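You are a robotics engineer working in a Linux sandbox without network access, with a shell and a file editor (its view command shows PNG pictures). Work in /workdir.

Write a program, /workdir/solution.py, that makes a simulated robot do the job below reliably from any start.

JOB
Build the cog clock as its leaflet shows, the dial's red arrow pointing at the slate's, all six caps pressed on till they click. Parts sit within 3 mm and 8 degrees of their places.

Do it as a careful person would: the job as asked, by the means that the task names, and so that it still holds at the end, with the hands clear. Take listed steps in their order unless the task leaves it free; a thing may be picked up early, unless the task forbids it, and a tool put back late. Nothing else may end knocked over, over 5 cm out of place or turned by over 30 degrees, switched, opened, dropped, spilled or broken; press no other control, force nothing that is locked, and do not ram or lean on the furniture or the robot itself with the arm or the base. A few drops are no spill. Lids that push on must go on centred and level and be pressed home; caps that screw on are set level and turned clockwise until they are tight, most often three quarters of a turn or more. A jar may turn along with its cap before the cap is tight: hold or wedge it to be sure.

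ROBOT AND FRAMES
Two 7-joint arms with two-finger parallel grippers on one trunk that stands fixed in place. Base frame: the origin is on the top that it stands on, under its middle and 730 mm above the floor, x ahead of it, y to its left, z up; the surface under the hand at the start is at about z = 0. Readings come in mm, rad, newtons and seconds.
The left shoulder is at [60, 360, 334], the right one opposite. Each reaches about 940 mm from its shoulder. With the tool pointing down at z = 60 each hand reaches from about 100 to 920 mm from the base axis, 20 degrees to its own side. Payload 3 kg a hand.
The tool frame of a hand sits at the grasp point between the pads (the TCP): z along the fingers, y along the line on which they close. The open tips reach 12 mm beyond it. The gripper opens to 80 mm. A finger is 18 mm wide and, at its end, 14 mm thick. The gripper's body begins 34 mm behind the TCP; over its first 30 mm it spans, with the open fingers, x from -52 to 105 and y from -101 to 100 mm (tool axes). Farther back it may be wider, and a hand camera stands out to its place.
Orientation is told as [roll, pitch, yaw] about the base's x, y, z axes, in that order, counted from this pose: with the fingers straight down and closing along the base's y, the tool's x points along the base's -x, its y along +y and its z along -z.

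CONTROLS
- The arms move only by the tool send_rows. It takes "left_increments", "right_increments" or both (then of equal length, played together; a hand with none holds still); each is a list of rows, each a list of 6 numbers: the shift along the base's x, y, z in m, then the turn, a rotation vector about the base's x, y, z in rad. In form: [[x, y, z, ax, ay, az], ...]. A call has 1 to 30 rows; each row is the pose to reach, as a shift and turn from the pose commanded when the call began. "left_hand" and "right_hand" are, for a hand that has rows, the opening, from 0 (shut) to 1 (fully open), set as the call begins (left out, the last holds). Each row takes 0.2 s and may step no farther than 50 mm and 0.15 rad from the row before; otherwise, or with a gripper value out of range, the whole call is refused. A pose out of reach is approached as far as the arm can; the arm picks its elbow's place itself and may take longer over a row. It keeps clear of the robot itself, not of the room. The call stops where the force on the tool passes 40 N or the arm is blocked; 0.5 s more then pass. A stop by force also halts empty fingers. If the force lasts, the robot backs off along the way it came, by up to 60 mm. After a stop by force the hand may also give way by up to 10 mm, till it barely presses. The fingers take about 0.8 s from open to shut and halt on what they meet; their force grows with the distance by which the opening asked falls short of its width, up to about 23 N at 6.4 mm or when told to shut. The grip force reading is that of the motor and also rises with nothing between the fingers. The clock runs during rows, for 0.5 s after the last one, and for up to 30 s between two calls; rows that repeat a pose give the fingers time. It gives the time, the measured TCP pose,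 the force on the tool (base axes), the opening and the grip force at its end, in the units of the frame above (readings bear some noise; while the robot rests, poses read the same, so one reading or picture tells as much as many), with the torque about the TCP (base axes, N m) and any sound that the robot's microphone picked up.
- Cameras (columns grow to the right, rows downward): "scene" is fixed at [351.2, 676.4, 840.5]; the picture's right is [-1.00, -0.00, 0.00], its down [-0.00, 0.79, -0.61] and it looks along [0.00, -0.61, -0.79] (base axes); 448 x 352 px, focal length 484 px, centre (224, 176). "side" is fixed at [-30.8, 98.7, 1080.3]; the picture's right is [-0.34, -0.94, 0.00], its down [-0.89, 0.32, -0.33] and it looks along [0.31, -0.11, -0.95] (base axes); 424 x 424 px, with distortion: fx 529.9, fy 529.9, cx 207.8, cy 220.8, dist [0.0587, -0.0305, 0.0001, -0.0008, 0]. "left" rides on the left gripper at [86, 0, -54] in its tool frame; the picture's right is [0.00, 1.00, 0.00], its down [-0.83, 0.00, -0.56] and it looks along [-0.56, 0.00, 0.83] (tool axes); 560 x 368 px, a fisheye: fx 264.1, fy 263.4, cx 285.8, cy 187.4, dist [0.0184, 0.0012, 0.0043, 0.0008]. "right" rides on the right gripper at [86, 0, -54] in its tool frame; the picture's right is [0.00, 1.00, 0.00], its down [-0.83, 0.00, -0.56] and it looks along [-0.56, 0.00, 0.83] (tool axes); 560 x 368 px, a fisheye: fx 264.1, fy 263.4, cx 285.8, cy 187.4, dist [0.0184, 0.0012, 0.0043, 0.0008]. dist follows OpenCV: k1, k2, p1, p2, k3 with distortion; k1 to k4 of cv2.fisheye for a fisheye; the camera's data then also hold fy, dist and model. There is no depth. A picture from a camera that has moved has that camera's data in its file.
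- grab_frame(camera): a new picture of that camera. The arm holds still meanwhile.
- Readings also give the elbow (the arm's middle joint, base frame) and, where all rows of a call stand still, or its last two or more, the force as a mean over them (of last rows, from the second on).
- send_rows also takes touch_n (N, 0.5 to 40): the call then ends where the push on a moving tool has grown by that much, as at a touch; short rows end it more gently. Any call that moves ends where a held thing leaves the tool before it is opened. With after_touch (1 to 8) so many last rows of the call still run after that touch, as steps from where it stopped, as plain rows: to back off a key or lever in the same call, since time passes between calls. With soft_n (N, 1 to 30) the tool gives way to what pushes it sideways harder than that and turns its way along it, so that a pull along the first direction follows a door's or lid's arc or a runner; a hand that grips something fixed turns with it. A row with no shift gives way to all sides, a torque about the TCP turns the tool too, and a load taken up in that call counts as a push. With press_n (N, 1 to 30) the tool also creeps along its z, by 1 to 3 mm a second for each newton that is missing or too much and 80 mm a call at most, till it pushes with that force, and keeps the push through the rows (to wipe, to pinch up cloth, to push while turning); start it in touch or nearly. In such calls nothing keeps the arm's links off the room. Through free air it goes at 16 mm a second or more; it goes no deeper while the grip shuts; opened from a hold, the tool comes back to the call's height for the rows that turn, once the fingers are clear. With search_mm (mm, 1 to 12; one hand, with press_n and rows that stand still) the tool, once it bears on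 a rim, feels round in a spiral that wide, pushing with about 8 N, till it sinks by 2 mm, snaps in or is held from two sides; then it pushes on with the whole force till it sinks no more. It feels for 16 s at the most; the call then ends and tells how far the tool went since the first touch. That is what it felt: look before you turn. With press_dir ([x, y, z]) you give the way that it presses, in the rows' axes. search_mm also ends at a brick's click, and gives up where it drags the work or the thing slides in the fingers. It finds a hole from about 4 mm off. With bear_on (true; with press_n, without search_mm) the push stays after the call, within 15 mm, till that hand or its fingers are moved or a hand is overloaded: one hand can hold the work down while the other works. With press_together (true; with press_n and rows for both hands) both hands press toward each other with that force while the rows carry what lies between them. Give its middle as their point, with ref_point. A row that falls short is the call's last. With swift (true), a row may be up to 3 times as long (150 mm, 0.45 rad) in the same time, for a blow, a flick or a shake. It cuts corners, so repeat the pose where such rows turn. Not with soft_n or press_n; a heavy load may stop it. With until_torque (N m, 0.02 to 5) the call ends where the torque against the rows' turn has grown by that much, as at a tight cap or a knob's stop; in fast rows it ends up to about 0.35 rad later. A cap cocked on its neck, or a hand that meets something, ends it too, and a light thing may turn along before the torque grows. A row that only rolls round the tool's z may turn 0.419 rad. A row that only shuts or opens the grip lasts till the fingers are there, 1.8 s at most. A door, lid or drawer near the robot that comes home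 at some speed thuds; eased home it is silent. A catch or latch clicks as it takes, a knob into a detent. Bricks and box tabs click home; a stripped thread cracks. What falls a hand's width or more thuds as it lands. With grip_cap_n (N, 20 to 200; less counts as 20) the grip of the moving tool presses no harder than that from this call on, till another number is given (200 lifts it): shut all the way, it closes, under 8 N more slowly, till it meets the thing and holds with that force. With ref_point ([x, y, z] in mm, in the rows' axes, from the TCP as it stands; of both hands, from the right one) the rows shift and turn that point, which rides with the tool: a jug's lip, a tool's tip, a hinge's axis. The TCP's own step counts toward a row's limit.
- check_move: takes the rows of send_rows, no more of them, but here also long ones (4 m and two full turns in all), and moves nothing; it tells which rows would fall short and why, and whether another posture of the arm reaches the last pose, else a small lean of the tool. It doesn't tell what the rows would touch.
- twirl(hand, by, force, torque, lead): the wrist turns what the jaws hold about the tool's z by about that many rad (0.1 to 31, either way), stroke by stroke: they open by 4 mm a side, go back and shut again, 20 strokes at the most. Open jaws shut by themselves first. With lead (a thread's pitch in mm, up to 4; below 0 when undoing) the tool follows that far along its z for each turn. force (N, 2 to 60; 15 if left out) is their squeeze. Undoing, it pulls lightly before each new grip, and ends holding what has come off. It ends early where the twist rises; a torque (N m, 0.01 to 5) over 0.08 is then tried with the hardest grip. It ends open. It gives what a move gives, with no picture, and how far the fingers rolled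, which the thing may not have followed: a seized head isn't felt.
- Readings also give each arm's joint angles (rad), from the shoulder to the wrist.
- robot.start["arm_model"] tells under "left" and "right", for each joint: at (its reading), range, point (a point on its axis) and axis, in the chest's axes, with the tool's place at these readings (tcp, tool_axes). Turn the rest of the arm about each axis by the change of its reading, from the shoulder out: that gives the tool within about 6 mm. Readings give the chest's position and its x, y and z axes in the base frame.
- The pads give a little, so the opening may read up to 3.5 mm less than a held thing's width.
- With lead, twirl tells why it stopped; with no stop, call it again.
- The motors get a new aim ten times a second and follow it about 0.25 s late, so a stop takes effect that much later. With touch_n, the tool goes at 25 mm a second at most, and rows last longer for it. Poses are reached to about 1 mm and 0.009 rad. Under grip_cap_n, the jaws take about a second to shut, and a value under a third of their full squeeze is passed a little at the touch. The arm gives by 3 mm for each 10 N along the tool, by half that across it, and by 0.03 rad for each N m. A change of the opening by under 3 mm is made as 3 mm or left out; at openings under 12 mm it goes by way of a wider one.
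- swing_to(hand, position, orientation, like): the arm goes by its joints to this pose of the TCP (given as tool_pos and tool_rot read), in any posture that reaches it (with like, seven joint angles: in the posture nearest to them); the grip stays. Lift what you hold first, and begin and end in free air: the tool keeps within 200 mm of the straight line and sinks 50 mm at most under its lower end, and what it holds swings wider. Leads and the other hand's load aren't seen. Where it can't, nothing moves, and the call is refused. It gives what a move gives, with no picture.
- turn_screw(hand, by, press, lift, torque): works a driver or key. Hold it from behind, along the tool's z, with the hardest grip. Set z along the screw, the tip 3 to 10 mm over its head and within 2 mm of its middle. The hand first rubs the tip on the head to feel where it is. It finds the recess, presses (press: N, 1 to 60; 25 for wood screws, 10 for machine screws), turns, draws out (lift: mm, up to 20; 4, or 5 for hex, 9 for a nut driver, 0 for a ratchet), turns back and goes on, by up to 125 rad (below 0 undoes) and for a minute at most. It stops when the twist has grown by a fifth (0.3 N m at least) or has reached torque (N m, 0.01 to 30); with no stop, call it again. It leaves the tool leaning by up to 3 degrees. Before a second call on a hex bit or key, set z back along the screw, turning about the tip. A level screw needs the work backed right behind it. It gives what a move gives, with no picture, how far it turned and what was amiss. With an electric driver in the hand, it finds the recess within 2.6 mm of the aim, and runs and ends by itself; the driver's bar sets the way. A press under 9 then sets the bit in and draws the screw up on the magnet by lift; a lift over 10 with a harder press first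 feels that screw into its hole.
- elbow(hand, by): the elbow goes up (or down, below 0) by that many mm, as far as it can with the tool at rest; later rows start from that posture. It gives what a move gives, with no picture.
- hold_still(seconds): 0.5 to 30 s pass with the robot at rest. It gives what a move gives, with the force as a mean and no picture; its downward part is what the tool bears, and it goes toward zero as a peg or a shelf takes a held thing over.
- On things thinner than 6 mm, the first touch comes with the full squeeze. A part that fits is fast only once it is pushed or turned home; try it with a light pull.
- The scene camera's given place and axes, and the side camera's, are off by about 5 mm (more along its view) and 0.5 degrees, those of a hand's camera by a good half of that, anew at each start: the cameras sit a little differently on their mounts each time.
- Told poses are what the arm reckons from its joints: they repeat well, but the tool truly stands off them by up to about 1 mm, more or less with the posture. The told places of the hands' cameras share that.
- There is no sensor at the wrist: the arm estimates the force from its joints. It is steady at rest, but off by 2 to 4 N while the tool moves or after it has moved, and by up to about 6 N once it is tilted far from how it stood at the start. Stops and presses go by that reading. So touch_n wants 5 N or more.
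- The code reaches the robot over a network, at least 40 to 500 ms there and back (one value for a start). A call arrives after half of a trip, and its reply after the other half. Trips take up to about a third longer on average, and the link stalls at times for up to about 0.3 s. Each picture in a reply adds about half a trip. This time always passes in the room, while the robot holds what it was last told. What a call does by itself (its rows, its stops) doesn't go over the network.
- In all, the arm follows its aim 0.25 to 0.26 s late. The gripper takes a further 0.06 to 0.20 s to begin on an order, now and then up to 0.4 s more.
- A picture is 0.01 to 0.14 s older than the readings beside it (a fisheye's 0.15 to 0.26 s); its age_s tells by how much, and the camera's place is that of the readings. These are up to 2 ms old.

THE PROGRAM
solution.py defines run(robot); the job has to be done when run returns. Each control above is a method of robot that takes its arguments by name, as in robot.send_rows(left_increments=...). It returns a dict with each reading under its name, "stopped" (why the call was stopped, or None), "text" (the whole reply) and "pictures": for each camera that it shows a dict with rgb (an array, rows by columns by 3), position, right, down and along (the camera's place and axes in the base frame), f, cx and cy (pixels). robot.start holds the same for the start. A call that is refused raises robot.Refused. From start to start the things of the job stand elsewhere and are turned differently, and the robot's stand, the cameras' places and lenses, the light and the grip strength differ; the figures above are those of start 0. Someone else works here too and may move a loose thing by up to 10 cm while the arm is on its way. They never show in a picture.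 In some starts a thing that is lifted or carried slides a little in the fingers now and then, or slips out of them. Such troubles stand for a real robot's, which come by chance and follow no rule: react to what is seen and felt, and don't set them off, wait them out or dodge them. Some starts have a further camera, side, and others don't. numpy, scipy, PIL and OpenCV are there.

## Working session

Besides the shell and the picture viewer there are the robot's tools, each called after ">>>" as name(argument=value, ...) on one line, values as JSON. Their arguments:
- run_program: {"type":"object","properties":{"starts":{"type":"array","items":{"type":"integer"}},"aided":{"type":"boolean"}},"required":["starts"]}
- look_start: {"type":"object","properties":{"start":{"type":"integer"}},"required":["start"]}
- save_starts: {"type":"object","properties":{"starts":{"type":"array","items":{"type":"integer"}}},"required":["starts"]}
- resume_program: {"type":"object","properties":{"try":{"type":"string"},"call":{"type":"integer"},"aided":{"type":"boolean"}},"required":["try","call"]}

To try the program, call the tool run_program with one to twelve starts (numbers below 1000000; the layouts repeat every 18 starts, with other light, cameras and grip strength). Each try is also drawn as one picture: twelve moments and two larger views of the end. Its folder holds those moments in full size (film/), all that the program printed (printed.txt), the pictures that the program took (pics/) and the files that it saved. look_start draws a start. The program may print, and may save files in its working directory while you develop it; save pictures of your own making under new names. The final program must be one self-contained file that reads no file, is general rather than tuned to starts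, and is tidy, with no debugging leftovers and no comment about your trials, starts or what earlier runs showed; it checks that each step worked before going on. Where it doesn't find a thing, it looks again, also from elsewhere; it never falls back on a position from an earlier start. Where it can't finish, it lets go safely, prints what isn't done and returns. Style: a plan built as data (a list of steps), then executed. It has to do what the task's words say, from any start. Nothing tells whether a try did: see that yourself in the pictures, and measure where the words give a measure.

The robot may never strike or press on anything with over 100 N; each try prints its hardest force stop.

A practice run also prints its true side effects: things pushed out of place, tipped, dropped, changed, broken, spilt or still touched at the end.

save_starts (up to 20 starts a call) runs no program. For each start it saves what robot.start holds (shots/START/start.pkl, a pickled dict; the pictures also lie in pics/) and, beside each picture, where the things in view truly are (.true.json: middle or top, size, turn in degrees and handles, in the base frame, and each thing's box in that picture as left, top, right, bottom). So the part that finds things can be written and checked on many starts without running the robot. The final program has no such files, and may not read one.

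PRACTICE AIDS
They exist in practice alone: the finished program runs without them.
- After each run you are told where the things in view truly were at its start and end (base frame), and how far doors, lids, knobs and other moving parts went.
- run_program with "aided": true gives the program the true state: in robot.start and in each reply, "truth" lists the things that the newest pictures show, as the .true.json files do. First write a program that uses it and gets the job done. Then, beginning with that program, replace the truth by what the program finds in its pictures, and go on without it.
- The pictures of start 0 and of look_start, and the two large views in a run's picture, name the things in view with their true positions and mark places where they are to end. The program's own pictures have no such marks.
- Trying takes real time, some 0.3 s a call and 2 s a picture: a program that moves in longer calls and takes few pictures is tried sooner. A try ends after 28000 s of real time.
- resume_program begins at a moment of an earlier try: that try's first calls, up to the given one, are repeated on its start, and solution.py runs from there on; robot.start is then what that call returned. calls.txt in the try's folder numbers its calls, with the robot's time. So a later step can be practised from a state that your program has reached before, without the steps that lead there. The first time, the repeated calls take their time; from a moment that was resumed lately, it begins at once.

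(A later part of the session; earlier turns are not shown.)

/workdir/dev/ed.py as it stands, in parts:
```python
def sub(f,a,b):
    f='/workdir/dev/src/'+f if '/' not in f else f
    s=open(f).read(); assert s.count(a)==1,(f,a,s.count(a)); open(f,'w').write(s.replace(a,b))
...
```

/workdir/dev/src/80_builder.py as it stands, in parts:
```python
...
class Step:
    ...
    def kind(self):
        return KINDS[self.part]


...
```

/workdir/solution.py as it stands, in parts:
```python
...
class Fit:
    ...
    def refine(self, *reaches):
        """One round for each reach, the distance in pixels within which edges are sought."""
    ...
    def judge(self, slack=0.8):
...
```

View /workdir/view/a.png

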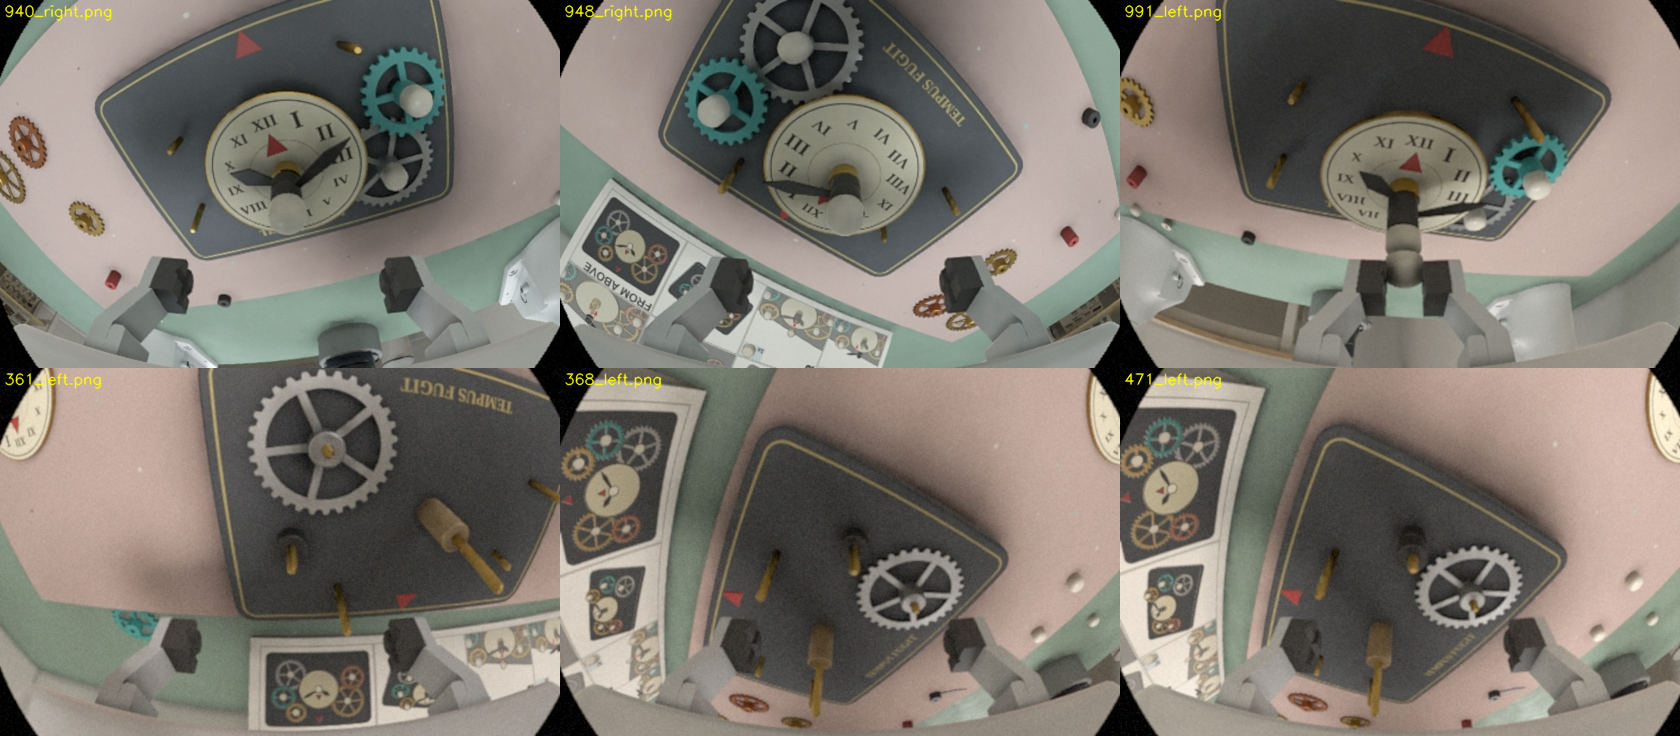

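```bash
cd /workdir; ls dev dev/src; wc -l dev/src/*.py; cat dev/src/55_recognition.py
```

```text
dev:
ba_slate.py
brief.py
build.py
data.py
dbg.py
draw.py
ed.py
gather.py
geo.py
hard.pkl
lib.py
mot.py
mot0.py
pics.py
recs.py
scan1.py
scan2.py
scanview.py
selfmap.py
sheet.py
src
src_018
src_036
src_038
src_046
src_052
src_062
survey_old.py
t_align.py
t_audit.py
t_audit2.py
t_bias.py
t_conf.py
t_cover.py
t_dial.py
t_edge.py
t_faint.py
t_flip.py
t_hard.py
t_ik.py
t_moves.py
t_opts.py
t_orc.py
t_p10.py
t_p11.py
t_p2.py
t_p3.py
t_p4.py
t_p5.py
t_p6.py
t_p7.py
t_p8.py
t_p9.py
t_picks.py
t_pre.py
t_push.py
t_q.py
t_reach.py
t_rec.py
t_right.py
t_self.py
t_self2.py
t_self3.py
t_self4.py
t_self5.py
t_self6.py
t_self7.py
t_shape.py
t_show.py
t_slide.py
t_spots.py
t_stand.py
t_stock.py
t_survey.py
t_tall.py
t_terms.py
t_thr.py
t_thr2.py
t_thr3.py
t_why.py
touch1.py
truth_tab.py
x_cap.py
x_corner.py
x_drop.py
x_elbow.py
x_flip.py
x_glide.py
x_hidden.py
x_near.py
x_o2.py
x_oracle.py
x_shift.py
x_tip.py
x_turned.py

dev/src:
10_geometry.py
20_shapes.py
25_catalogue.py
30_vision.py
40_linkage.py
50_scene.py
55_recognition.py
60_room.py
65_grasps.py
70_robot.py
75_handler.py
80_builder.py
90_plan.py
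   130 dev/src/10_geometry.py
    78 dev/src/20_shapes.py
   148 dev/src/25_catalogue.py
   294 dev/src/30_vision.py
   210 dev/src/40_linkage.py
   284 dev/src/50_scene.py
    86 dev/src/55_recognition.py
   213 dev/src/60_room.py
   131 dev/src/65_grasps.py
   148 dev/src/70_robot.py
   189 dev/src/75_handler.py
   298 dev/src/80_builder.py
    38 dev/src/90_plan.py
  2247 total


# ---------------------------------------------------------------- telling parts and their poses


def resting_turns(kind):
    """The rotations at which the round body of a part may rest on level ground."""
    if kind in DISCS:
        yaws = np.arange(0, kind.period, 12) if kind.family == "wheel" else [0]
        return [turn(Z, yaw) @ turn(X, flip) for yaw in yaws for flip in (0, 180)]
    lying = [turn(Z, yaw) @ turn(X, 90) for yaw in range(0, 360 if kind.family == "cap" else 180, 20)]
    return [np.eye(3), *lying] + [turn(X, 180)] * (kind.family == "cap")


def settled(kind, rot, middle, ground):
    """The pose at which a part, turned so and with its hub over the middle, touches the ground."""
    pose = Pose(middle - rot @ kind.core, rot)
    hull = pose @ kind.hull
    return pose.shifted(Z * np.max(ground(hull) - hull[:, 2]))


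def part_fit(kind, pose, views, ways, blockers=(), play=0.8, doubt=0.0):
    return Fit(kind.shape, pose, views, ways, blockers, None if kind.family == "dial" else kind.colour, play, doubt)


def body_fits(scene, kind, spot, views):
    """The best fits of a part without its blade: flat on each level nearby, or leaning on a step between two."""
    middle = spot.middle
    around = middle + np.c_[np.vstack([circle(kind.reach + 6), circle(spot.spread)]), np.zeros(48)]
    levels, uphill = np.unique(scene.ground(around)), (around - middle).T @ scene.ground(around)
    body = replace(kind, shape=hub(kind.hub, kind.height), hull=drum(kind.hub, 0, kind.height)) if kind.family == "hand" else kind
    flat = [(settled(body, rot, middle, lambda _: level), FLAT, 0.02 * (rot[2, 2] < 0.9))
            for level in levels for rot in resting_turns(kind)]
    leans = [turn(np.cross(uphill, Z), degrees) for degrees in ((10, 20) if kind in DISCS else (15, 30, 45)) if len(levels) > 1]
    leaning = [(settled(body, lean @ rot, middle, lambda _: level), FREE, 0.05)
               for level in levels[:-1] for lean in leans for rot in resting_turns(kind) if rot[2, 2] > 0 or kind in SMALL]
    fits = [part_fit(body, pose, views, ways, scene.blockers(), doubt=doubt).seek(spot.spread)
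            for pose, ways, doubt in flat + leaning]
    return best((fit.refine(4, 3, 3, 2).judge() for fit in best(fits, 12)), 4)


def spun_fits(kind, fit):
    """The best fits of a dial or hand among all its turns about the axis that a fit has found."""
    flips = [np.eye(3)] + [turn(X, 180)] * (kind.family == "hand")
    poses = [fit.pose.turned(fit.pose.rot @ turn(Z, yaw) @ flip @ fit.pose.rot.T, fit.pose @ kind.core)
             for yaw in range(0, 360, 6) for flip in flips]
    fits = best((part_fit(kind, pose, fit.views[-1:], fit.ways, fit.blockers).judge(2.5) for pose in poses), 3)
    return [part_fit(kind, spun.pose, fit.views, fit.ways, fit.blockers, doubt=fit.doubt).refine(5, 4, 3, 2).judge()
            for spun in fits]


def pin_fit(kind, pose, views, blockers, play=0.8):
    """A fit of a part that can only slide along its pin and turn about it."""
    return part_fit(kind.tinged, pose, views, freedom([0.4 * X, 0.4 * Y, 3 * Z], [8 * Z] if kind.period else []), blockers, play)


def threaded_fits(scene, kind, spot, views):
    """The good fits of a part that has come to rest on a pin near the spot. A bare hub looks much like a cap."""
    poses = [Pose(scene.ledge(top), turn(Z, yaw)) for top in scene.pins_near(spot.middle, spot.spread)
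             for yaw in np.arange(0, kind.period or 1, 6)]
    fits = best((pin_fit(kind, pose, views, scene.blockers()).judge(2.5) for pose in poses), 4)
    return [fit for fit in fits if fit.refine(6, 4, 3, 2, 2).judge().share > (0.58 if kind.family == "cap" else 0.35)]


def convincing(kind, fit):
    return fit.share > (0.27 if kind.colour.dark else 0.38)


def recognise(scene, kinds, spot, views):
    """The loose part that the views show at the spot, or None."""
    found = []
    for kind in scene.unseated(kinds):
        fits = body_fits(scene, kind, spot, views)
        if kind.period == 360:
            fits = [spun for fit in fits[:2] for spun in spun_fits(kind, fit)]
        fits += [part_fit(kind, fit.pose, views, FREE, fit.blockers, doubt=0.05).refine(5, 4, 3, 3, 2, 2).judge()
                 for fit in best(fits, 3)]
        for fit in fits + threaded_fits(scene, kind, spot, views):
            part = Part(kind, fit.pose)
            apart = all(np.linalg.norm(part.middle - other.middle) > 6 for other in scene.built)
            sunk = np.max(scene.ground(part.hull, -4) - part.hull[:, 2], initial=0)
            if convincing(kind, fit) and apart and sunk < 4:
                found.append((fit.net, part.carried(Pose(sunk * Z))))
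    return max(found, key=lambda entry: entry[0])[1].head_up() if found else None
```

```bash
cd /workdir; cat dev/src/80_builder.py; cat dev/src/90_plan.py
```

```text
# ---------------------------------------------------------------- building

HOVER = 8.0

# Shifts along the tool's x and y for finding a pin. From one picture its distance is less sure than its direction.
NUDGES = [(0, 0), (-1, 0), (1, 0), (0, 0), (0, 1), (0, -1), (-2, 0), (2, 0), (-3, 0), (3, 0)]


@dataclass(frozen=True)
class Step:
    """A part, the pin that it goes on, and its turn from the slate's arrow, anticlockwise in degrees."""
    part: str
    pin: str
    yaw: float = 0.0

    @property
    def kind(self):
        return KINDS[self.part]


@dataclass(frozen=True, order=True)
class Finding:
    """Whether a view shows a part on its pin clearly, how much of it, and by how many mm too high and degrees turned it sits."""
    clear: bool
    share: float
    high: float
    turned: float

    @property
    def amiss(self):
        return self.high > 2 or abs(self.turned) > 5

    def corrected(self, pose):
        return pose.turned(turn(Z, self.turned)).shifted(max(self.high, 0) * Z)


class Builder(Handler):
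    """Puts parts on their pins."""

    def undone(self, plan):
        return [step for step in plan if not (self.scene and step.kind in [part.kind for part in self.scene.stack(step.pin)])]

    def place_of(self, step):
        """The step's part at its place, in the slate's frame."""
        below = sum(part.kind.height for part in self.scene.stack(step.pin))
        return Part(step.kind, Pose([*PINS[step.pin][:2], below], turn(Z, step.yaw)))

    def depth_of(self, step):
        """How far the step's part goes down its pin."""
        return PINS[step.pin][2] - self.place_of(step).pose.pos[2]

    def seatings(self, step, load):
        """The tool's ways down the pin with this load, one for each turn at which the part looks the same."""
        place = self.scene.slate @ self.place_of(step).pose
        ends = [place @ Pose(rot=turn(Z, yaw)) @ load.pose.inv for yaw in np.arange(0, 360, step.kind.period or 15)]
        return [[end.shifted(Z * (self.depth_of(step) + HOVER)), end] for end in ends]

    def can_seat(self, arm, room, step, load):
        ways = self.seatings(step, load)
        costs = strain(arm, room, [way[-1] for way in ways])
        return any(cost < 25 and room.clear_way(way, OPENING, 1.5) for cost, way in zip(costs, ways))

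    def grasps_to_seat(self, part, step):
        """Options of taking the part so that it can go straight onto its pin."""
        def plan(choices, arm):
            ways = (room.clear_way(way_in(pose), OPENING, 1) for _, pose in choices)
            return next((way for way in ways if way and self.can_seat(arm, room, step, part.carried(way[-1].inv))), None)

        room = Room(self.scene, part)
        if part.pose.tilt < (30 if part.kind in DISCS else 6):
            for spin, pitch, _ in approaches(part, (0, 12, -12, 25), aligned=True):
                if choices := sorted(holds(room, part, spin, pitch, sideways=False), key=lambda choice: choice[0]):
                    yield choices[0][0] + 0.6 * abs(pitch), choices[0][1], partial(plan, choices)

    def check_load(self, arm, view, knocked):
        """Sees how the load sits in the fingers: as it was gripped, or slid, or tipped."""
        kind, tool = arm.load.kind, view.tool
        pose, (x, y, z) = tool @ arm.load.pose, tool.rot.T
        spin = [3 * pose.axis] if kind.period else []
        firm = part_fit(kind, pose, [view], freedom([2 * x, 0.5 * y, 0.4 * z], [0.5 * y, *spin]), play=0)
        firm.refine(5, 4, 3, 2, 2).judge()
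        tips = (-14, 0, 14) if firm.share < (0.5 if knocked else 0.28) else (0,)
        guesses = [pose.turned(turn(y, degrees), tool.pos + 8 * z).shifted(-sunk * Z) for degrees in tips for sunk in (0, 3)]
        ways = freedom([3 * x, 0.5 * y, 3 * z], [(0.5 + 0.7 * max(tips)) * y, *spin])
        slid = best_fit([part_fit(kind, guess, [view], ways, play=0, doubt=0.06) for guess in guesses], 6, 5, 4, 3, 2, 2)
        fit = slid if slid.net > firm.net + 12 else firm
        self.debug_load(arm, view, firm, slid, fit)
        if fit.share > 0.2:
            arm.load = Part(kind, tool.inv @ fit.pose)

    def check_slate(self, view, part):
        """The slate's pose as this view has it, with the part in front. Its place on the board is brought up to date."""
        scene = self.scene
        blockers = [(solid, other.pose) for other in [*scene.built, part] for solid in other.kind.shape.solids]
        guesses = [Fit(SLATE, scene.slate.turned(turn(Z, yaw)), [view], FLAT, blockers).seek(8) for yaw in (-2, 0, 2)]
        ways = freedom([3 * X, 3 * Y, Z], [0.4 * X, 0.4 * Y, Z])
        fit = Fit(SLATE, best_fit(guesses, 6, 4, 3).pose, [view], ways, blockers).refine(4, 3, 2, 2).judge()
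        self.debug_slate(view, fit)
        if fit.share < 0.3:
            scene.stale = True
            raise Trouble("the slate is no longer where it was")
        scene.slate = Pose([*fit.pose.pos[:2], SLATE_TOP], turn(Z, fit.pose.yaw))
        return fit.pose

    def take_aim(self, arm, step, knocked):
        """Lines the load up over its pin by eye. Returns the tool's pose at the foot of the pin."""
        for _ in range(3):
            view = arm.look()
            self.check_load(arm, view, knocked)
            sight = self.check_slate(view, arm.load.carried(view.tool)) @ PINS[step.pin] - view.pose.pos
            top = self.scene.slate @ PINS[step.pin]
            error = view.pose.pos + sight * (top - view.pose.pos)[2] / sight[2] - top
            nearest = min(self.seatings(step, arm.load), key=lambda way: arm.aim.gap(way[0])[1])
            above, end = (pose.shifted(error) for pose in nearest)
            if self.room().gap([end], OPENING) < -0.5:
                raise Trouble(f"the {step.part} has slid too far in the fingers")
            if arm.aim.near(above, 5, 4):
                break
            arm.follow([above])
        return end

    def seat(self, arm, step):
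        """Threads the load onto its pin, lowers it and lets go. Returns how far above its place it was let go."""
        room = self.room()
        options = [(cost, way[-1], partial(room.clear_way, way, OPENING, margin))
                   for margin, cost in ((1.5, 0), (0, 30)) for way in self.seatings(step, arm.load)]
        if not self.go_to_best(options, [arm])[0]:
            raise Trouble(f"the {step.part} can't be brought to its pin as it is held")
        for misses, nudge in enumerate(NUDGES):
            end = self.take_aim(arm, step, knocked=misses > 0)
            brink = end.pos[2] + self.depth_of(step)
            arm.settle(Pose([*(end @ [*nudge, 0])[:2], brink + 3], end.rot))
            self.debug_brink(arm, end, nudge)
            entered = any(depth - arm.sink(brink - depth, 10, 0.6) > 3.3 for depth in (4.5, 6.5))
            self.debug_entry(arm, end, brink, entered)
            if entered:
                break
            arm.load = arm.load.carried(Pose(max(0, arm.pose.pos[2] - brink) * -Z @ arm.pose.rot))
            arm.lift(max(brink, arm.pose.pos[2]) + HOVER)
        else:
            raise Trouble(f"the {step.part} does not go onto its pin")
        for _ in range(2):
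            if arm.pose.pos[2] > end.pos[2] + 5:
                arm.sink(end.pos[2] + 3, 12, 3)
        short = arm.sink(end.pos[2] - 1, 8, 0.6) - 1
        if short > max(4.5, self.depth_of(step) - 14):
            arm.lift(brink + 2 * step.kind.reach + HOVER)
            raise Trouble(f"the {step.part} has jammed or tipped on its pin")
        arm.let_go(OPENING)
        arm.lift(brink + HOVER + 10)
        return short

    def press_home(self, cap):
        """Presses on a cap with the shut fingers, harder each time, till it clicks. Under a leaning hand a cap binds."""
        room, options = Room(self.scene, cap), []
        for yaw, (cost, pitch) in product(range(0, 360, 15), [(0, 0), (150, 5), (200, 10)]):
            pose = looking(cap.pose @ (cap.kind.height * Z), tool_rot(yaw, pitch), (0, 0, 12))
            options.append((cost, pose, partial(room.clear_way, [pose.shifted(25 * Z), pose.shifted(4 * Z)], OPENING, 1)))
        arm, way = self.go_to_best(options, self.arms)
        if arm:
            arm.grip(0)
            arm.follow(way, stride=5)
            for force in range(10, 39, 4):
                if CLICK not in arm.sounds:
                    arm.bear_down(force)
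            arm.lift(way[0].pos[2] + 8)
            arm.grip(OPENING)

    def inspect(self, place, newest, view, raised):
        """What the view shows of the part at a place, with the newest part put on."""
        scene, kind = self.scene, place.kind
        seen = self.check_slate(view, newest.carried(scene.slate)) @ place.pose
        blockers = scene.blockers([other for other in [*scene.seated, newest] if other is not place])
        guesses = [[seen.turned(turn(Z, yaw)).shifted(height * Z) for height in np.arange(0, max(raised, 0) + 2, 4)]
                   for yaw in np.arange(0, kind.period or 1, 12)]
        straight, *turned = ([pin_fit(kind, pose, [view], blockers, play=0) for pose in row] for row in guesses)
        fit = best_fit(straight, 6, 4, 3, 2, 2)
        for guess in best((guess.judge(2.5) for guess in chain(*turned)), 3):
            if guess.refine(6, 4, 3, 2, 2).judge().net > fit.net + 15:
                fit = guess
        self.debug_confirm(kind, view, seen, fit)
        turn_shows = not kind.period or fit.firmness[-1] > 15
        turned = turn_shows * wrap(fit.pose.yaw - seen.yaw, kind.period or 360)
        return Finding(turn_shows and fit.share > 0.35, fit.share, (fit.pose.pos - seen.pos)[2], turned)

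    def appraise(self, place, newest, view, raised=0.0):
        """Inspects the part at a place, in case of doubt also from another side."""
        finding = self.inspect(place, newest, view, raised)
        if finding.amiss or not finding.clear:
            for other in self.look_at(self.scene.slate @ place.middle, CLOSE_BY, [view]):
                finding = max(finding, self.inspect(place, newest, other, raised))
        return finding

    def still_true(self, stack, newest, view):
        """Whether each dial and hand of a stack still points as it should. From one that doesn't up, all count as loose again."""
        scene = self.scene
        for i, place in enumerate(stack):
            if place.kind.period == 360 and (finding := self.appraise(place, newest, view)).amiss:
                print(f"The {place.kind.name} no longer sits right, and has to go on anew."); log("  UNSEAT", place.kind.name)
                scene.seated = [other for other in scene.seated if other not in stack[i:]]
                scene.loose += [Part(other.kind, finding.corrected(scene.slate @ other.pose)) for other in stack[i:]]
                return False
        return True

    def confirm(self, arm, step, raised):
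        """Counts the part as seated, once it is seen that it and those under it sit right, and that a cap has clicked."""
        scene, place, is_cap = self.scene, self.place_of(step), step.kind.family == "cap"
        scene.loose.append(part := place.carried(scene.slate))
        if not (is_cap and CLICK in arm.sounds):
            view = arm.look()
            finding = self.appraise(place, place, view, raised)
            if finding.share < 0.24:
                scene.loose.remove(part)
                scene.expect(part, spread=35)
                raise Trouble(f"the {step.part} is not on its pin")
            part.pose = finding.corrected(scene.slate @ place.pose)
            if not self.still_true(scene.stack(step.pin), place, view):
                return
            if finding.amiss and not is_cap:
                raise Trouble(f"the {step.part} does not sit right")
        for _ in range(2):
            if is_cap and not self.clicked():
                self.press_home(part)
        if is_cap and not self.clicked():
            raise Stuck(f"the cap on the {step.pin} pin does not click")
        scene.loose.remove(part)
        scene.seated.append(place)

    def clicked(self):
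        return any(CLICK in arm.sounds for arm in self.arms)

    def clear_hand(self):
        """Lifts the busy hand, and puts down what it holds."""
        if arm := self.busy:
            arm.lift(arm.aim.pos[2] + 20)
            if arm.load:
                self.put_aside(arm)

    def rider(self, pin, part):
        """The topmost thing, other than the part, that lies loose on a pin; None if there is none."""
        top = self.scene.slate @ PINS[pin]
        riders = [thing for thing in self.scene.loose if thing is not part and level_distance(thing.middle, top) < 6]
        return max(riders, key=lambda thing: thing.middle[2], default=None)

    def attempt(self, step):
        """Puts the step's part on, or first frees its pin or puts it where it can be taken. Tells whether it went on."""
        part = self.find(step.kind)
        if rider := self.rider(step.pin, part):
            if not self.clear_away(rider):
                raise Stuck(f"the {step.pin} pin can't be freed")
            return False
        if part.overturned and 2 * part.kind.reach > 80:
            raise Stuck(f"the {step.part} lies on its face, and is too wide for the fingers")
        if arm := self.take(part, self.grasps_to_seat(part, step)):
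            for other in self.arms:
                other.sounds = ""
            self.confirm(arm, step, self.seat(arm, step))
            return True
        if not (self.shift(part) or step.kind in SMALL and self.push(part)):
            self.make_room(part)
        return False

    def carry_out(self, step):
        """Tries till the part is on. When troubles mount, the table is surveyed anew, as things may have been moved."""
        troubled, troubles = False, 0
        for _ in range(20):
            try:
                if troubled:
                    self.clear_hand()
                troubled = False
                if self.attempt(step):
                    return
            except Trouble as trouble:
                print(f"{step.part}: {trouble}"); log("  TROUBLE", trouble)
                troubled, troubles = True, troubles + 1
                if self.scene and troubles % 4 == 0:
                    self.scene.stale = True
                if isinstance(trouble, Slip):
                    self.scene.expect(trouble.part, spread=40)
        raise Stuck(f"the {step.part} could not be put on the {step.pin} pin")

    def lay_down(self):
        """Lowers a load that found no free place till it rests on what is below, and lets go of it."""
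        if (arm := self.busy) and arm.load:
            height = arm.aim.pos[2]
            arm.sink(0, 7, 2.5)
            arm.let_go(OPENING)
            arm.lift(height)

    def retire(self):
        """Leaves the hands empty and clear of the work."""
        for action in (self.clear_hand, self.lay_down, self.park):
            try:
                action()
            except Trouble as trouble:
                print(f"While leaving: {trouble}.")


# ---------------------------------------------------------------- the leaflet's steps

PLAN = [
    Step("big steel wheel", "lower right"),
    Step("big brass wheel", "upper left"),
    Step("tall spacer", "centre"),
    Step("middle spacer", "upper right"),
    Step("short spacer", "left"),
    Step("short spacer", "right"),
    Step("teal wheel", "right"),
    Step("copper wheel", "left"),
    Step("small brass wheel", "upper right"),
    Step("cap", "lower right"),
    Step("cap", "upper left"),
    Step("cap", "left"),
    Step("cap", "right"),
    Step("cap", "upper right"),
    Step("dial", "centre"),
    Step("hour hand", "centre", 57.5),
    Step("minute hand", "centre", -60),
    Step("cap", "centre"),
]


def run(robot):
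    builder = Builder(robot)
    try:
        builder.draw_back()
        for _ in range(2 * len(PLAN)):
            if undone := builder.undone(PLAN):
                builder.carry_out(undone[0])
    except (Stuck, Trouble) as reason:
        print(f"Stopping: {reason}.")
    builder.retire()
    for step in (undone := builder.undone(PLAN)):
        print(f"Not done: the {step.part} on the {step.pin} pin.")
    if not undone:
        print("The clock is built.")
```

```bash
cd /workdir; cat dev/src/70_robot.py; cat dev/src/75_handler.py; cat dev/build.py
```

```text
# ---------------------------------------------------------------- moving about

# Where each camera goes to survey the table: its position, and the tool's yaw and pitch.
SURVEY = {"left": [((420, 280, 330), 0, 34), ((420, 20, 300), 0, 34), ((330, 60, 260), -46, 26), ((190, 150, 330), -90, 34)],
          "right": [((420, -330, 330), 0, 34), ((420, -90, 300), 0, 34), ((330, -100, 260), 46, 26), ((220, -170, 320), 90, 34),
                    ((220, 100, 300), 90, 26)]}

# Where a thing may lie in the tool's frame for a close look or a wide one, as (cost, place).
CLOSE_BY = [(0, (10, 0, 62)), (8, (60, 0, 80)), (20, (40, 0, 135))]
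FROM_AFAR = [(0, (-60, 0, 170)), (10, (-100, 0, 240))]


class Robot:
    """Both arms, with the scene that they work in."""

    def __init__(self, robot):
        self.arms = [Arm(robot, side) for side in SIDES]
        self.scene = self.busy = None

    def room(self):
        return Room(self.scene) if self.scene else None

    def glide(self, arm, goal, then):
        """Goes to the goal by a low way."""
        for way in low_ways(arm, self.room(), goal, then):
            if arm.reaches([*way, goal, *then]):
                arm.follow(way[:1], way)
                arm.follow([goal], stride=5)
                return True
        return False

    def fly(self, arm, goal, then, tight=False):
        """Goes up, swings across by the joints, which also sets the elbow right, and goes down to the goal."""
        room = self.room()
        rise, top = next(ways_up(arm, room, goal, arm.linkage.solve([goal])[0][0]) if room else iter(()), (None, None))
        if not rise:
            return False
        down, across = [*rise[::-1], goal], arm.linkage.poses(between(arm.posture, top))
        if tight and not arm.reaches([*across, *down, *then]) and arm.reaches(across):
            return False
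        if not (up := next((way for way, _ in islice(ways_up(arm, room, arm.aim, arm.posture), 6) if arm.reaches(way)), None)):
            return False
        arm.follow(up)
        postures = between(arm.posture, top)
        direct = within_reach(arm, room, postures) and room.passable(arm, arm.linkage.poses(postures))
        aloft = (direct or arm.swing_to(GATES[arm.side], tries=25)) and arm.swing_to(down[0], top, tries=3)
        if aloft and arm.reaches([*down, *then]):
            arm.retreat = rise if tight else []
            arm.follow(down[:-1])
            arm.follow([goal], stride=5)
            return True
        return False

    def travel(self, arm, goal, then=()):
        """Takes the hand to the goal, if there is a way there and on through the later poses. Tells whether there was."""
        if self.busy is not arm:
            self.park()
            self.busy = arm
            arm.swing_to(GATES[arm.side])
        if retreat := [pose for pose in arm.retreat if pose.pos[2] > arm.aim.pos[2]]:
            arm.move(retreat)
        arm.retreat, ends = [], [goal, *then]
        if body_gaps(arm, ends, arm.linkage.solve(ends)[0]).min() < 12:
            return self.fly(arm, goal, then, tight=True)
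        low = arm.load or arm.aim.near(goal, 90, 30)
        return any(go(arm, goal, then) for go in ((self.glide, self.fly) if low else (self.fly, self.glide)))

    def park(self):
        """Takes the busy arm out of the other's way."""
        if arm := self.busy:
            if not self.travel(arm, GATES[arm.side]):
                arm.lift(ALOFT)
                arm.swing_to(GATES[arm.side], tries=25)
            if not arm.swing_to(PARKED[arm.side]):
                raise Trouble(f"the {arm.side} arm finds no way back")
            self.busy = None

    def draw_back(self):
        """Brings the open hands up and away from wherever they stood."""
        for arm in self.arms:
            x, y, z = arm.pose.pos
            arm.move([Pose([min(x, 450), y, max(z, 330)], arm.pose.rot)], **{arm.side + "_hand": 1})
            arm.swing_to(PARKED[arm.side])

    def go_to_best(self, options, arms, widest=OPENING):
        """Starts on the cheapest option that an arm can follow, and returns the arm and the option's poses.

        An option is (cost, pose, plan): the pose is about where it ends, and plan(arm) gives its poses or None.
        Empty fingers that stand wider than the plans allow for are narrowed first.
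        """
        room, ends, ranked = self.room(), [pose for _, pose, _ in options], []
        for arm in arms if options else ():
            detour = [0.03 * arm.aim.gap(end)[1] if arm is self.busy else 8 for end in ends]
            astray = [0.05 * max(0, 100 - SIDES[arm.side] * end.pos[1]) for end in ends]
            costs = strain(arm, room, ends) + detour + astray + [cost for cost, _, _ in options]
            ranked += [(cost, plan, arm) for cost, (_, _, plan) in zip(costs, options) if np.isfinite(cost)]
        ranked.sort(key=lambda entry: entry[0])
        if ranked:
            least, _, first = ranked[0]
            ranked.sort(key=lambda entry: ((entry[0] - least) // 30, entry[2] is not first))
        plans = ((arm, plan(arm)) for _, plan, arm in ranked)
        sound = ((arm, poses) for arm, poses in plans
                 if poses and np.isfinite(strain(arm, room, [*poses, poses[-1].shifted(25 * Z)])).all())
        for arm, poses in islice(sound, 100):
            if not arm.load and arm.opening > widest + 3:
                arm.grip(widest)
            if self.travel(arm, poses[0], poses[1:]):
                return arm, poses
        return None, None

    def survey(self):
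        """Pictures of the whole table."""
        views = []
        for arm in self.arms:
            own = []
            for position, yaw, pitch in SURVEY[arm.side]:
                if self.travel(arm, looking(np.array(position), tool_rot(yaw, pitch), CAMERA_MOUNT.pos)):
                    own.append(arm.look())
            if own and not self.scene:
                arm.board_tint = commonest_tint(np.vstack([view.board_tint() for view in own]))
                for view in own:
                    view.tint -= arm.board_tint
            views += own
        return views

    def corner_looks(self):
        """Pictures of the table's corners, of which the survey shows little."""
        low, high = self.scene.table_low + (200, 90), self.scene.table_high - (110, 90)
        corners = [self.scene.board @ [x, y, -BOARD_TOP] for y in (low[1], high[1]) for x in (low[0], high[0])]
        return [view for corner in corners for view in self.look_at(corner, FROM_AFAR)]

    def look_at(self, point, places, earlier=()):
        """A list of one picture of the point, from another side than the earlier ones; empty if no hand can look there."""
        def plan(pose, _arm):
            return room.clear_way([pose], 80, 10) and room.clear_way([pose], OPENING, 10)

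        room, blockers, options = self.room(), self.scene.blockers(), []
        around = point + np.c_[circle(9, 6), [-3] * 6]
        for yaw, pitch, (cost, at) in product(range(0, 360, 20), (0, 25, 48), places):
            pose = looking(point, tool_rot(yaw, pitch), at)
            eye = pose @ CAMERA_MOUNT.pos
            alike = sum(max(0, 50 - angle(eye - point, view.pose.pos - point)) for view in earlier)
            hidden = sum(solid.hides(frame.inv @ around, frame.inv @ eye).mean() for solid, frame in blockers[:10])
            options.append((cost + 0.15 * pitch + alike + 40 * hidden, pose, partial(plan, pose)))
        arm, _ = self.go_to_best(options, self.arms, widest=80)
        if arm and arm.opening < 60:
            arm.grip(80)
        return [arm.look()] if arm else []
# ---------------------------------------------------------------- finding, taking and putting down


class Handler(Robot):
    """Finds loose parts, takes them up and puts them down elsewhere."""

    def __init__(self, robot):
        super().__init__(robot)
        self.pushed_from, self.mishaps = [], {}

    def recurs(self, mishap, place):
        """Notes a mishap. Tells whether the last one of its sort happened at the same place."""
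        last, self.mishaps[mishap] = self.mishaps.get(mishap, np.inf), place
        return np.linalg.norm(last - place) < 5

    def take_stock(self):
        views = self.survey() + (self.corner_looks() if self.scene else [])
        self.scene = scene = self.scene or Scene(views)
        if not scene.find_slate(views) and not scene.slate:
            self.scene = None
            raise Trouble("the slate is not in sight")
        scene.stale = False
        on_slate = [thing for thing in scene.loose if rectangle_distance(scene.slate, SLATE_HALF, thing.middle) < 0]
        scene.loose = on_slate + scene.spots(views, Grid(scene.board, scene.table_low, scene.table_high, 2.0))

    def examine(self, spot, kinds):
        """Looks at a spot from two sides, and notes the part that is there or that none is."""
        first = self.look_at(spot.middle, CLOSE_BY)
        part = recognise(self.scene, kinds, spot, first + self.look_at(spot.middle, CLOSE_BY, first)) if first else None
        self.scene.loose.remove(spot)
        if part:
            apart = [level_distance(part.hull, thing.middle).min() > 4 for thing in self.scene.loose]
            self.scene.loose = [*compress(self.scene.loose, apart), part]
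        return part

    def find(self, kind):
        """A part of this kind: among what is known, after a new survey, at every other spot, or on the slate."""
        for round_ in range(4):
            if not self.scene or self.scene.stale or round_ in (1, 2):
                self.take_stock()
            for x, y in product((-78, 0, 78), (-42, 42)) if round_ == 3 else ():
                self.scene.expect(Part(kind, self.scene.slate @ Pose([x, y, 0])), spread=42)
            near = self.busy.aim.pos if self.busy else self.scene.slate.pos
            likeliest = sorted(self.scene.loose, key=lambda thing: np.linalg.norm(thing.middle - near) - 1000 * thing.weight)
            for thing in sorted(likeliest, key=lambda thing: isinstance(thing, Spot)):
                if thing in self.scene.loose and (kind in thing.kinds or round_ == 2):
                    part = thing if isinstance(thing, Part) else self.examine(thing, list(dict.fromkeys([kind, *thing.kinds])))
                    if part and part.kind is kind:
                        return part
        raise Stuck(f"no {kind.name} is to be found")

    def grasps_to_shift(self, part, grips):
        """Options of taking the part by these grips so that it can be put down elsewhere.

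        Where the hand can't get over a small part, the fingers open wide, and one of them sweeps it to the middle.
        A part that lies askew to that sweep tends to roll out of the fingers.
        """
        def plan(poses, _arm):
            for pose in poses:
                opening = opening_for(part, pose)
                if (room.clear_way(way_in(pose), opening, 1) and solids_gap(ROBOT_BLOCKERS, pose @ hand_points(opening)).min() > 2
                        and all(rest.gap([pose], narrower) > 1 for narrower in range(OPENING, opening, 13))):
                    return way_in(pose)
            return None

        room, rest = Room(self.scene, part), Room(self.scene, ignored=part)
        hemmed_in = part.kind in SMALL and solids_gap(ROBOT_BLOCKERS, part.middle) < 120
        for choices in filter(None, grips(room, part, 5 if hemmed_in else 15)):
            for offset in OFFSETS if hemmed_in else [0]:
                ranked = sorted(choices, key=lambda choice: choice[0] + bool(offset) * choice[1].pos[2])[:10]
                sweep = offset * ranked[0][1].rot[:, 1]
                poses = [pose.shifted(sweep) for _, pose in ranked if not (offset and topples(pose, part))]
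                if poses and rest.can_slide(part, sweep):
                    drift = abs(sweep @ part.pose.axis) * np.linalg.norm(np.cross(unit(sweep), part.pose.axis))
                    yield ranked[0][0] + 5 * abs(offset) ** 0.5 + 10 * drift, poses[0], partial(plan, poses)

    def take(self, part, options):
        """Takes the part up by the best of the options. Returns the arm that holds it, or None if none will do."""
        arm, way = self.go_to_best(list(options), self.arms)
        if not arm:
            return None
        kind, scene, opening = part.kind, self.scene, opening_for(part, way[-1])
        arm.grip(opening)
        looks = kind.tinged if scene.pins_near(part.middle, kind.hub) else kind
        fit = part_fit(looks, part.pose, [arm.look()], freedom([3 * X, 3 * Y, Z], [2 * Z]), scene.blockers(), play=0)
        fit.seek(4).refine(3, 2, 2).judge()
        self.debug_take(arm, part, fit)
        scene.loose.remove(part)
        scene.loose.append(spot := Spot([kind], part.middle, part.hull, 2.0))
        if fit.share > 0.25:
            part = Part(kind, fit.pose)
        elif not self.recurs("unseen", part.middle):
            raise Trouble(f"the {kind.name} does not show where it was")
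        amended = [pose.shifted((part.middle - spot.middle) * (X + Y)) for pose in way]
        way = amended if arm.reaches(amended) else way
        arm.move(way[:1])
        if not any(arm.move(way[-1:], stride=4, touch_n=8) or arm.pose.near(way[-1], 1.5, 3) for _ in range(2)):
            if self.recurs("blocked", part.middle):
                scene.suspect(arm.pose @ np.array([[0, side * (opening / 2 + 7), 12] for side in (-1, 1)]))
            arm.move(way[:1])
            raise Trouble(f"the fingers met something on their way to the {kind.name}")
        arm.grip(0)
        held = part.carried(arm.pose.inv)
        across = arm.opening > 35 if part.overturned else abs(arm.opening - 2 * kind.hub + 1) < 2
        if not across and (arm.opening < SHUT or abs(held.pose.axis[1]) < 0.1 or kind in DISCS):
            arm.grip(opening)
            arm.move(way[:1])
            raise Trouble(f"the fingers did not close squarely on the {kind.name}")
        scene.loose = [thing for thing in scene.loose if thing is not spot and thing.weight > 0]
        squared = swing(held.pose.axis, held.pose.axis * (X + Z if across else Y))
        arm.load = Part(kind, held.pose.turned(squared, held.middle).shifted(-held.middle * Y))
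        rises = [top[2] + 10 - part.pose.pos[2] for top in scene.pins_near(part.middle, kind.reach)]
        arm.lift(arm.aim.pos[2] + max([25, *rises]))
        return arm

    def free_places(self, kind, near):
        """Points on level ground with room around them for a part and for the fingers, as (cost, point)."""
        scene = self.scene
        points = Grid(scene.board, scene.table_low, scene.table_high, 20.0).points.reshape(-1, 3)
        points[:, 2] = scene.ground(points)
        around = points[:, None] + np.c_[circle(kind.reach + 30, 12), np.zeros(12)]
        points = points[np.all(scene.open_ground(around) & (scene.ground(around) == around[..., 2]), axis=1)]
        things = self.room().points
        space = np.array([level_distance(things, point).min() for point in points]) - kind.reach
        awkward = np.max([280 - points[:, 0], points[:, 0] - 500, 260 - solids_gap(PEDESTALS, points), 0 * space], axis=0)
        costs = 0.02 * np.linalg.norm(points - near, axis=1) + 0.5 * np.maximum(60 - space, 0) + 0.2 * awkward
        return [(costs[i], points[i]) for i in np.argsort(costs)[:40] if space[i] > 15]

    def put_aside(self, arm):
        """Puts the load down at a free place, upright if it can be."""
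        def plan(end, _arm):
            return room.clear_way([end.shifted(25 * Z), end], opening, 1) if room.arm_gap(arm, end) > 8 else None

        room, load, opening = self.room(), arm.load, round(min(arm.opening + 20, 80))
        places = self.free_places(load.kind, arm.aim.pos)
        for _, tool in set_downs(load)[:2]:
            ends = [(cost, Pose(point, turn(Z, yaw)) @ tool) for (cost, point), yaw in product(places, range(0, 360, 30))]
            if way := self.go_to_best([(cost, end, partial(plan, end)) for cost, end in ends], [arm])[1]:
                break
        else:
            raise Trouble(f"there is no place to put the {load.kind.name} down")
        arm.sink(way[-1].pos[2] - 0.5, 7, 2.5)
        part = load.carried(arm.pose)
        self.scene.expect(part, spread=12 if part.pose.tilt < 45 else 30)
        arm.let_go(opening)
        arm.move([way_in(arm.aim.shifted(10 * Z), max(35, load.kind.reach + 15))[0]], stride=12)

    def shift(self, part):
        """Puts the part at a free place. Tells whether a hand could get at it."""
        for grips in [rim_holds] if part.overturned else [steady_holds] if part.kind in DISCS else [steady_holds, pinches]:
            if arm := self.take(part, self.grasps_to_shift(part, grips)):
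                self.put_aside(arm)
                return True
        return False

    def push(self, part):
        """Pushes a small part out of a tight place, by a stroke not yet tried. Tells whether a hand could get behind it."""
        def plan(start, end, _arm):
            clear = room.clear_way(way_in(start), 0, 0.5) and rest.clear_way(in_steps(start, [end], 10, 90), 0, 0.5)
            return clear and [way_in(start)[0], start, end]

        room, rest = Room(self.scene, part), Room(self.scene, ignored=part)
        options = [(cost, start, partial(plan, start, end)) for cost, start, end in strokes(rest, part)
                   if not any(start.near(earlier, 6, 20) for earlier in self.pushed_from)]
        arm, way = self.go_to_best(options, self.arms, widest=0)
        if arm:
            above, start, end = way
            self.pushed_from.append(start)
            if arm.move([start], stride=4, touch_n=8) or arm.pose.near(start, 1.5, 3):
                arm.move([end], stride=4, touch_n=12)
            self.scene.loose.remove(part)
            self.scene.expect(part.carried(Pose((arm.pose.pos - start.pos) * (X + Y))), spread=25)
            arm.move([arm.aim.shifted(above.pos - start.pos)], stride=12)
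        return bool(arm)

    def clear_away(self, thing):
        """Puts a part, or what lies at a spot, at a free place. Tells whether it is out of the way."""
        part = thing if isinstance(thing, Part) else self.examine(thing, thing.kinds)
        return not part or self.shift(part)

    def make_room(self, part):
        """Clears away the nearest neighbour of the part that a hand can get at."""
        def distance(thing):
            return np.linalg.norm(thing.hull - part.middle, axis=1).min()

        for thing in sorted(self.scene.loose, key=distance):
            if thing is not part and thing in self.scene.loose and distance(thing) < 140 and self.clear_away(thing):
                return
        raise Stuck(f"no hand can get at the {part.kind.name}")
import glob,sys,re
def build(extra=None,out='/workdir/solution.py',strip=False):
    src='\n\n\n'.join(open(f).read().strip() for f in sorted(glob.glob('/workdir/dev/src/*.py')))
    if strip:
        src=re.sub(r'; log\(.*','',''.join(l for l in src.splitlines(True) if 'self.debug_' not in l))
    for e in extra or (): src+='\n\n\n'+open(e).read()
    open(out,'w').write(src.rstrip()+'\n')
if __name__=='__main__':
    build(out='/workdir/dev/lib.py')
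    if sys.argv[1:]==['final']: build(strip=True)
    elif sys.argv[1:]: build(sys.argv[1:])
```

```bash
cd /workdir/dev && cat > e1.py <<'EOF'
from ed import *
sub('55_recognition.py','''    return [fit for fit in fits if fit.refine(6, 4, 3, 2, 2).judge().share > (0.58 if kind.family == "cap" else 0.35)]''',
'''    least = {"cap": 0.53, "spacer": 0.26}.get(kind.family, 0.35)
    return [fit for fit in fits if fit.refine(6, 4, 3, 2, 2).judge().share > least]''')
sub('80_builder.py','''            if finding.share < 0.24:''','''            if finding.share < (0.24 if raised < 5 or is_cap else 0.35):''')
EOF
python e1.py && rm e1.py; cd ..; grep -n '"spacer"' dev/src/*.py | head; python dev/build.py final; awk 'length>130' solution.py | wc -l; grep -n 'debug\|log(' solution.py; python -c "import ast;ast.parse(open('solution.py').read())"; python -m pyflakes solution.py 2>&1 | head; wc solution.py
```

```text
dev/src/25_catalogue.py:101:    return Kind(name, "spacer", colour, hub(7.9, height), drum(8, 0, height), height, 8, 0, count)
dev/src/50_scene.py:118:        flipped = self.kind.family == "spacer" and self.pose.tilt > 90
dev/src/55_recognition.py:62:    least = {"cap": 0.53, "spacer": 0.26}.get(kind.family, 0.35)
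dev/src/65_grasps.py:125:    for rest, cost in (0, 0), (90, 60), (-90, 60), (180, 0 if kind.family == "spacer" else 120):
0
404:        logs = np.log(cv2.GaussianBlur(rgb, (0, 0), 0.7) + 4)
python3.13: No module named pyflakes
  2248  13898 113530 solution.py
```

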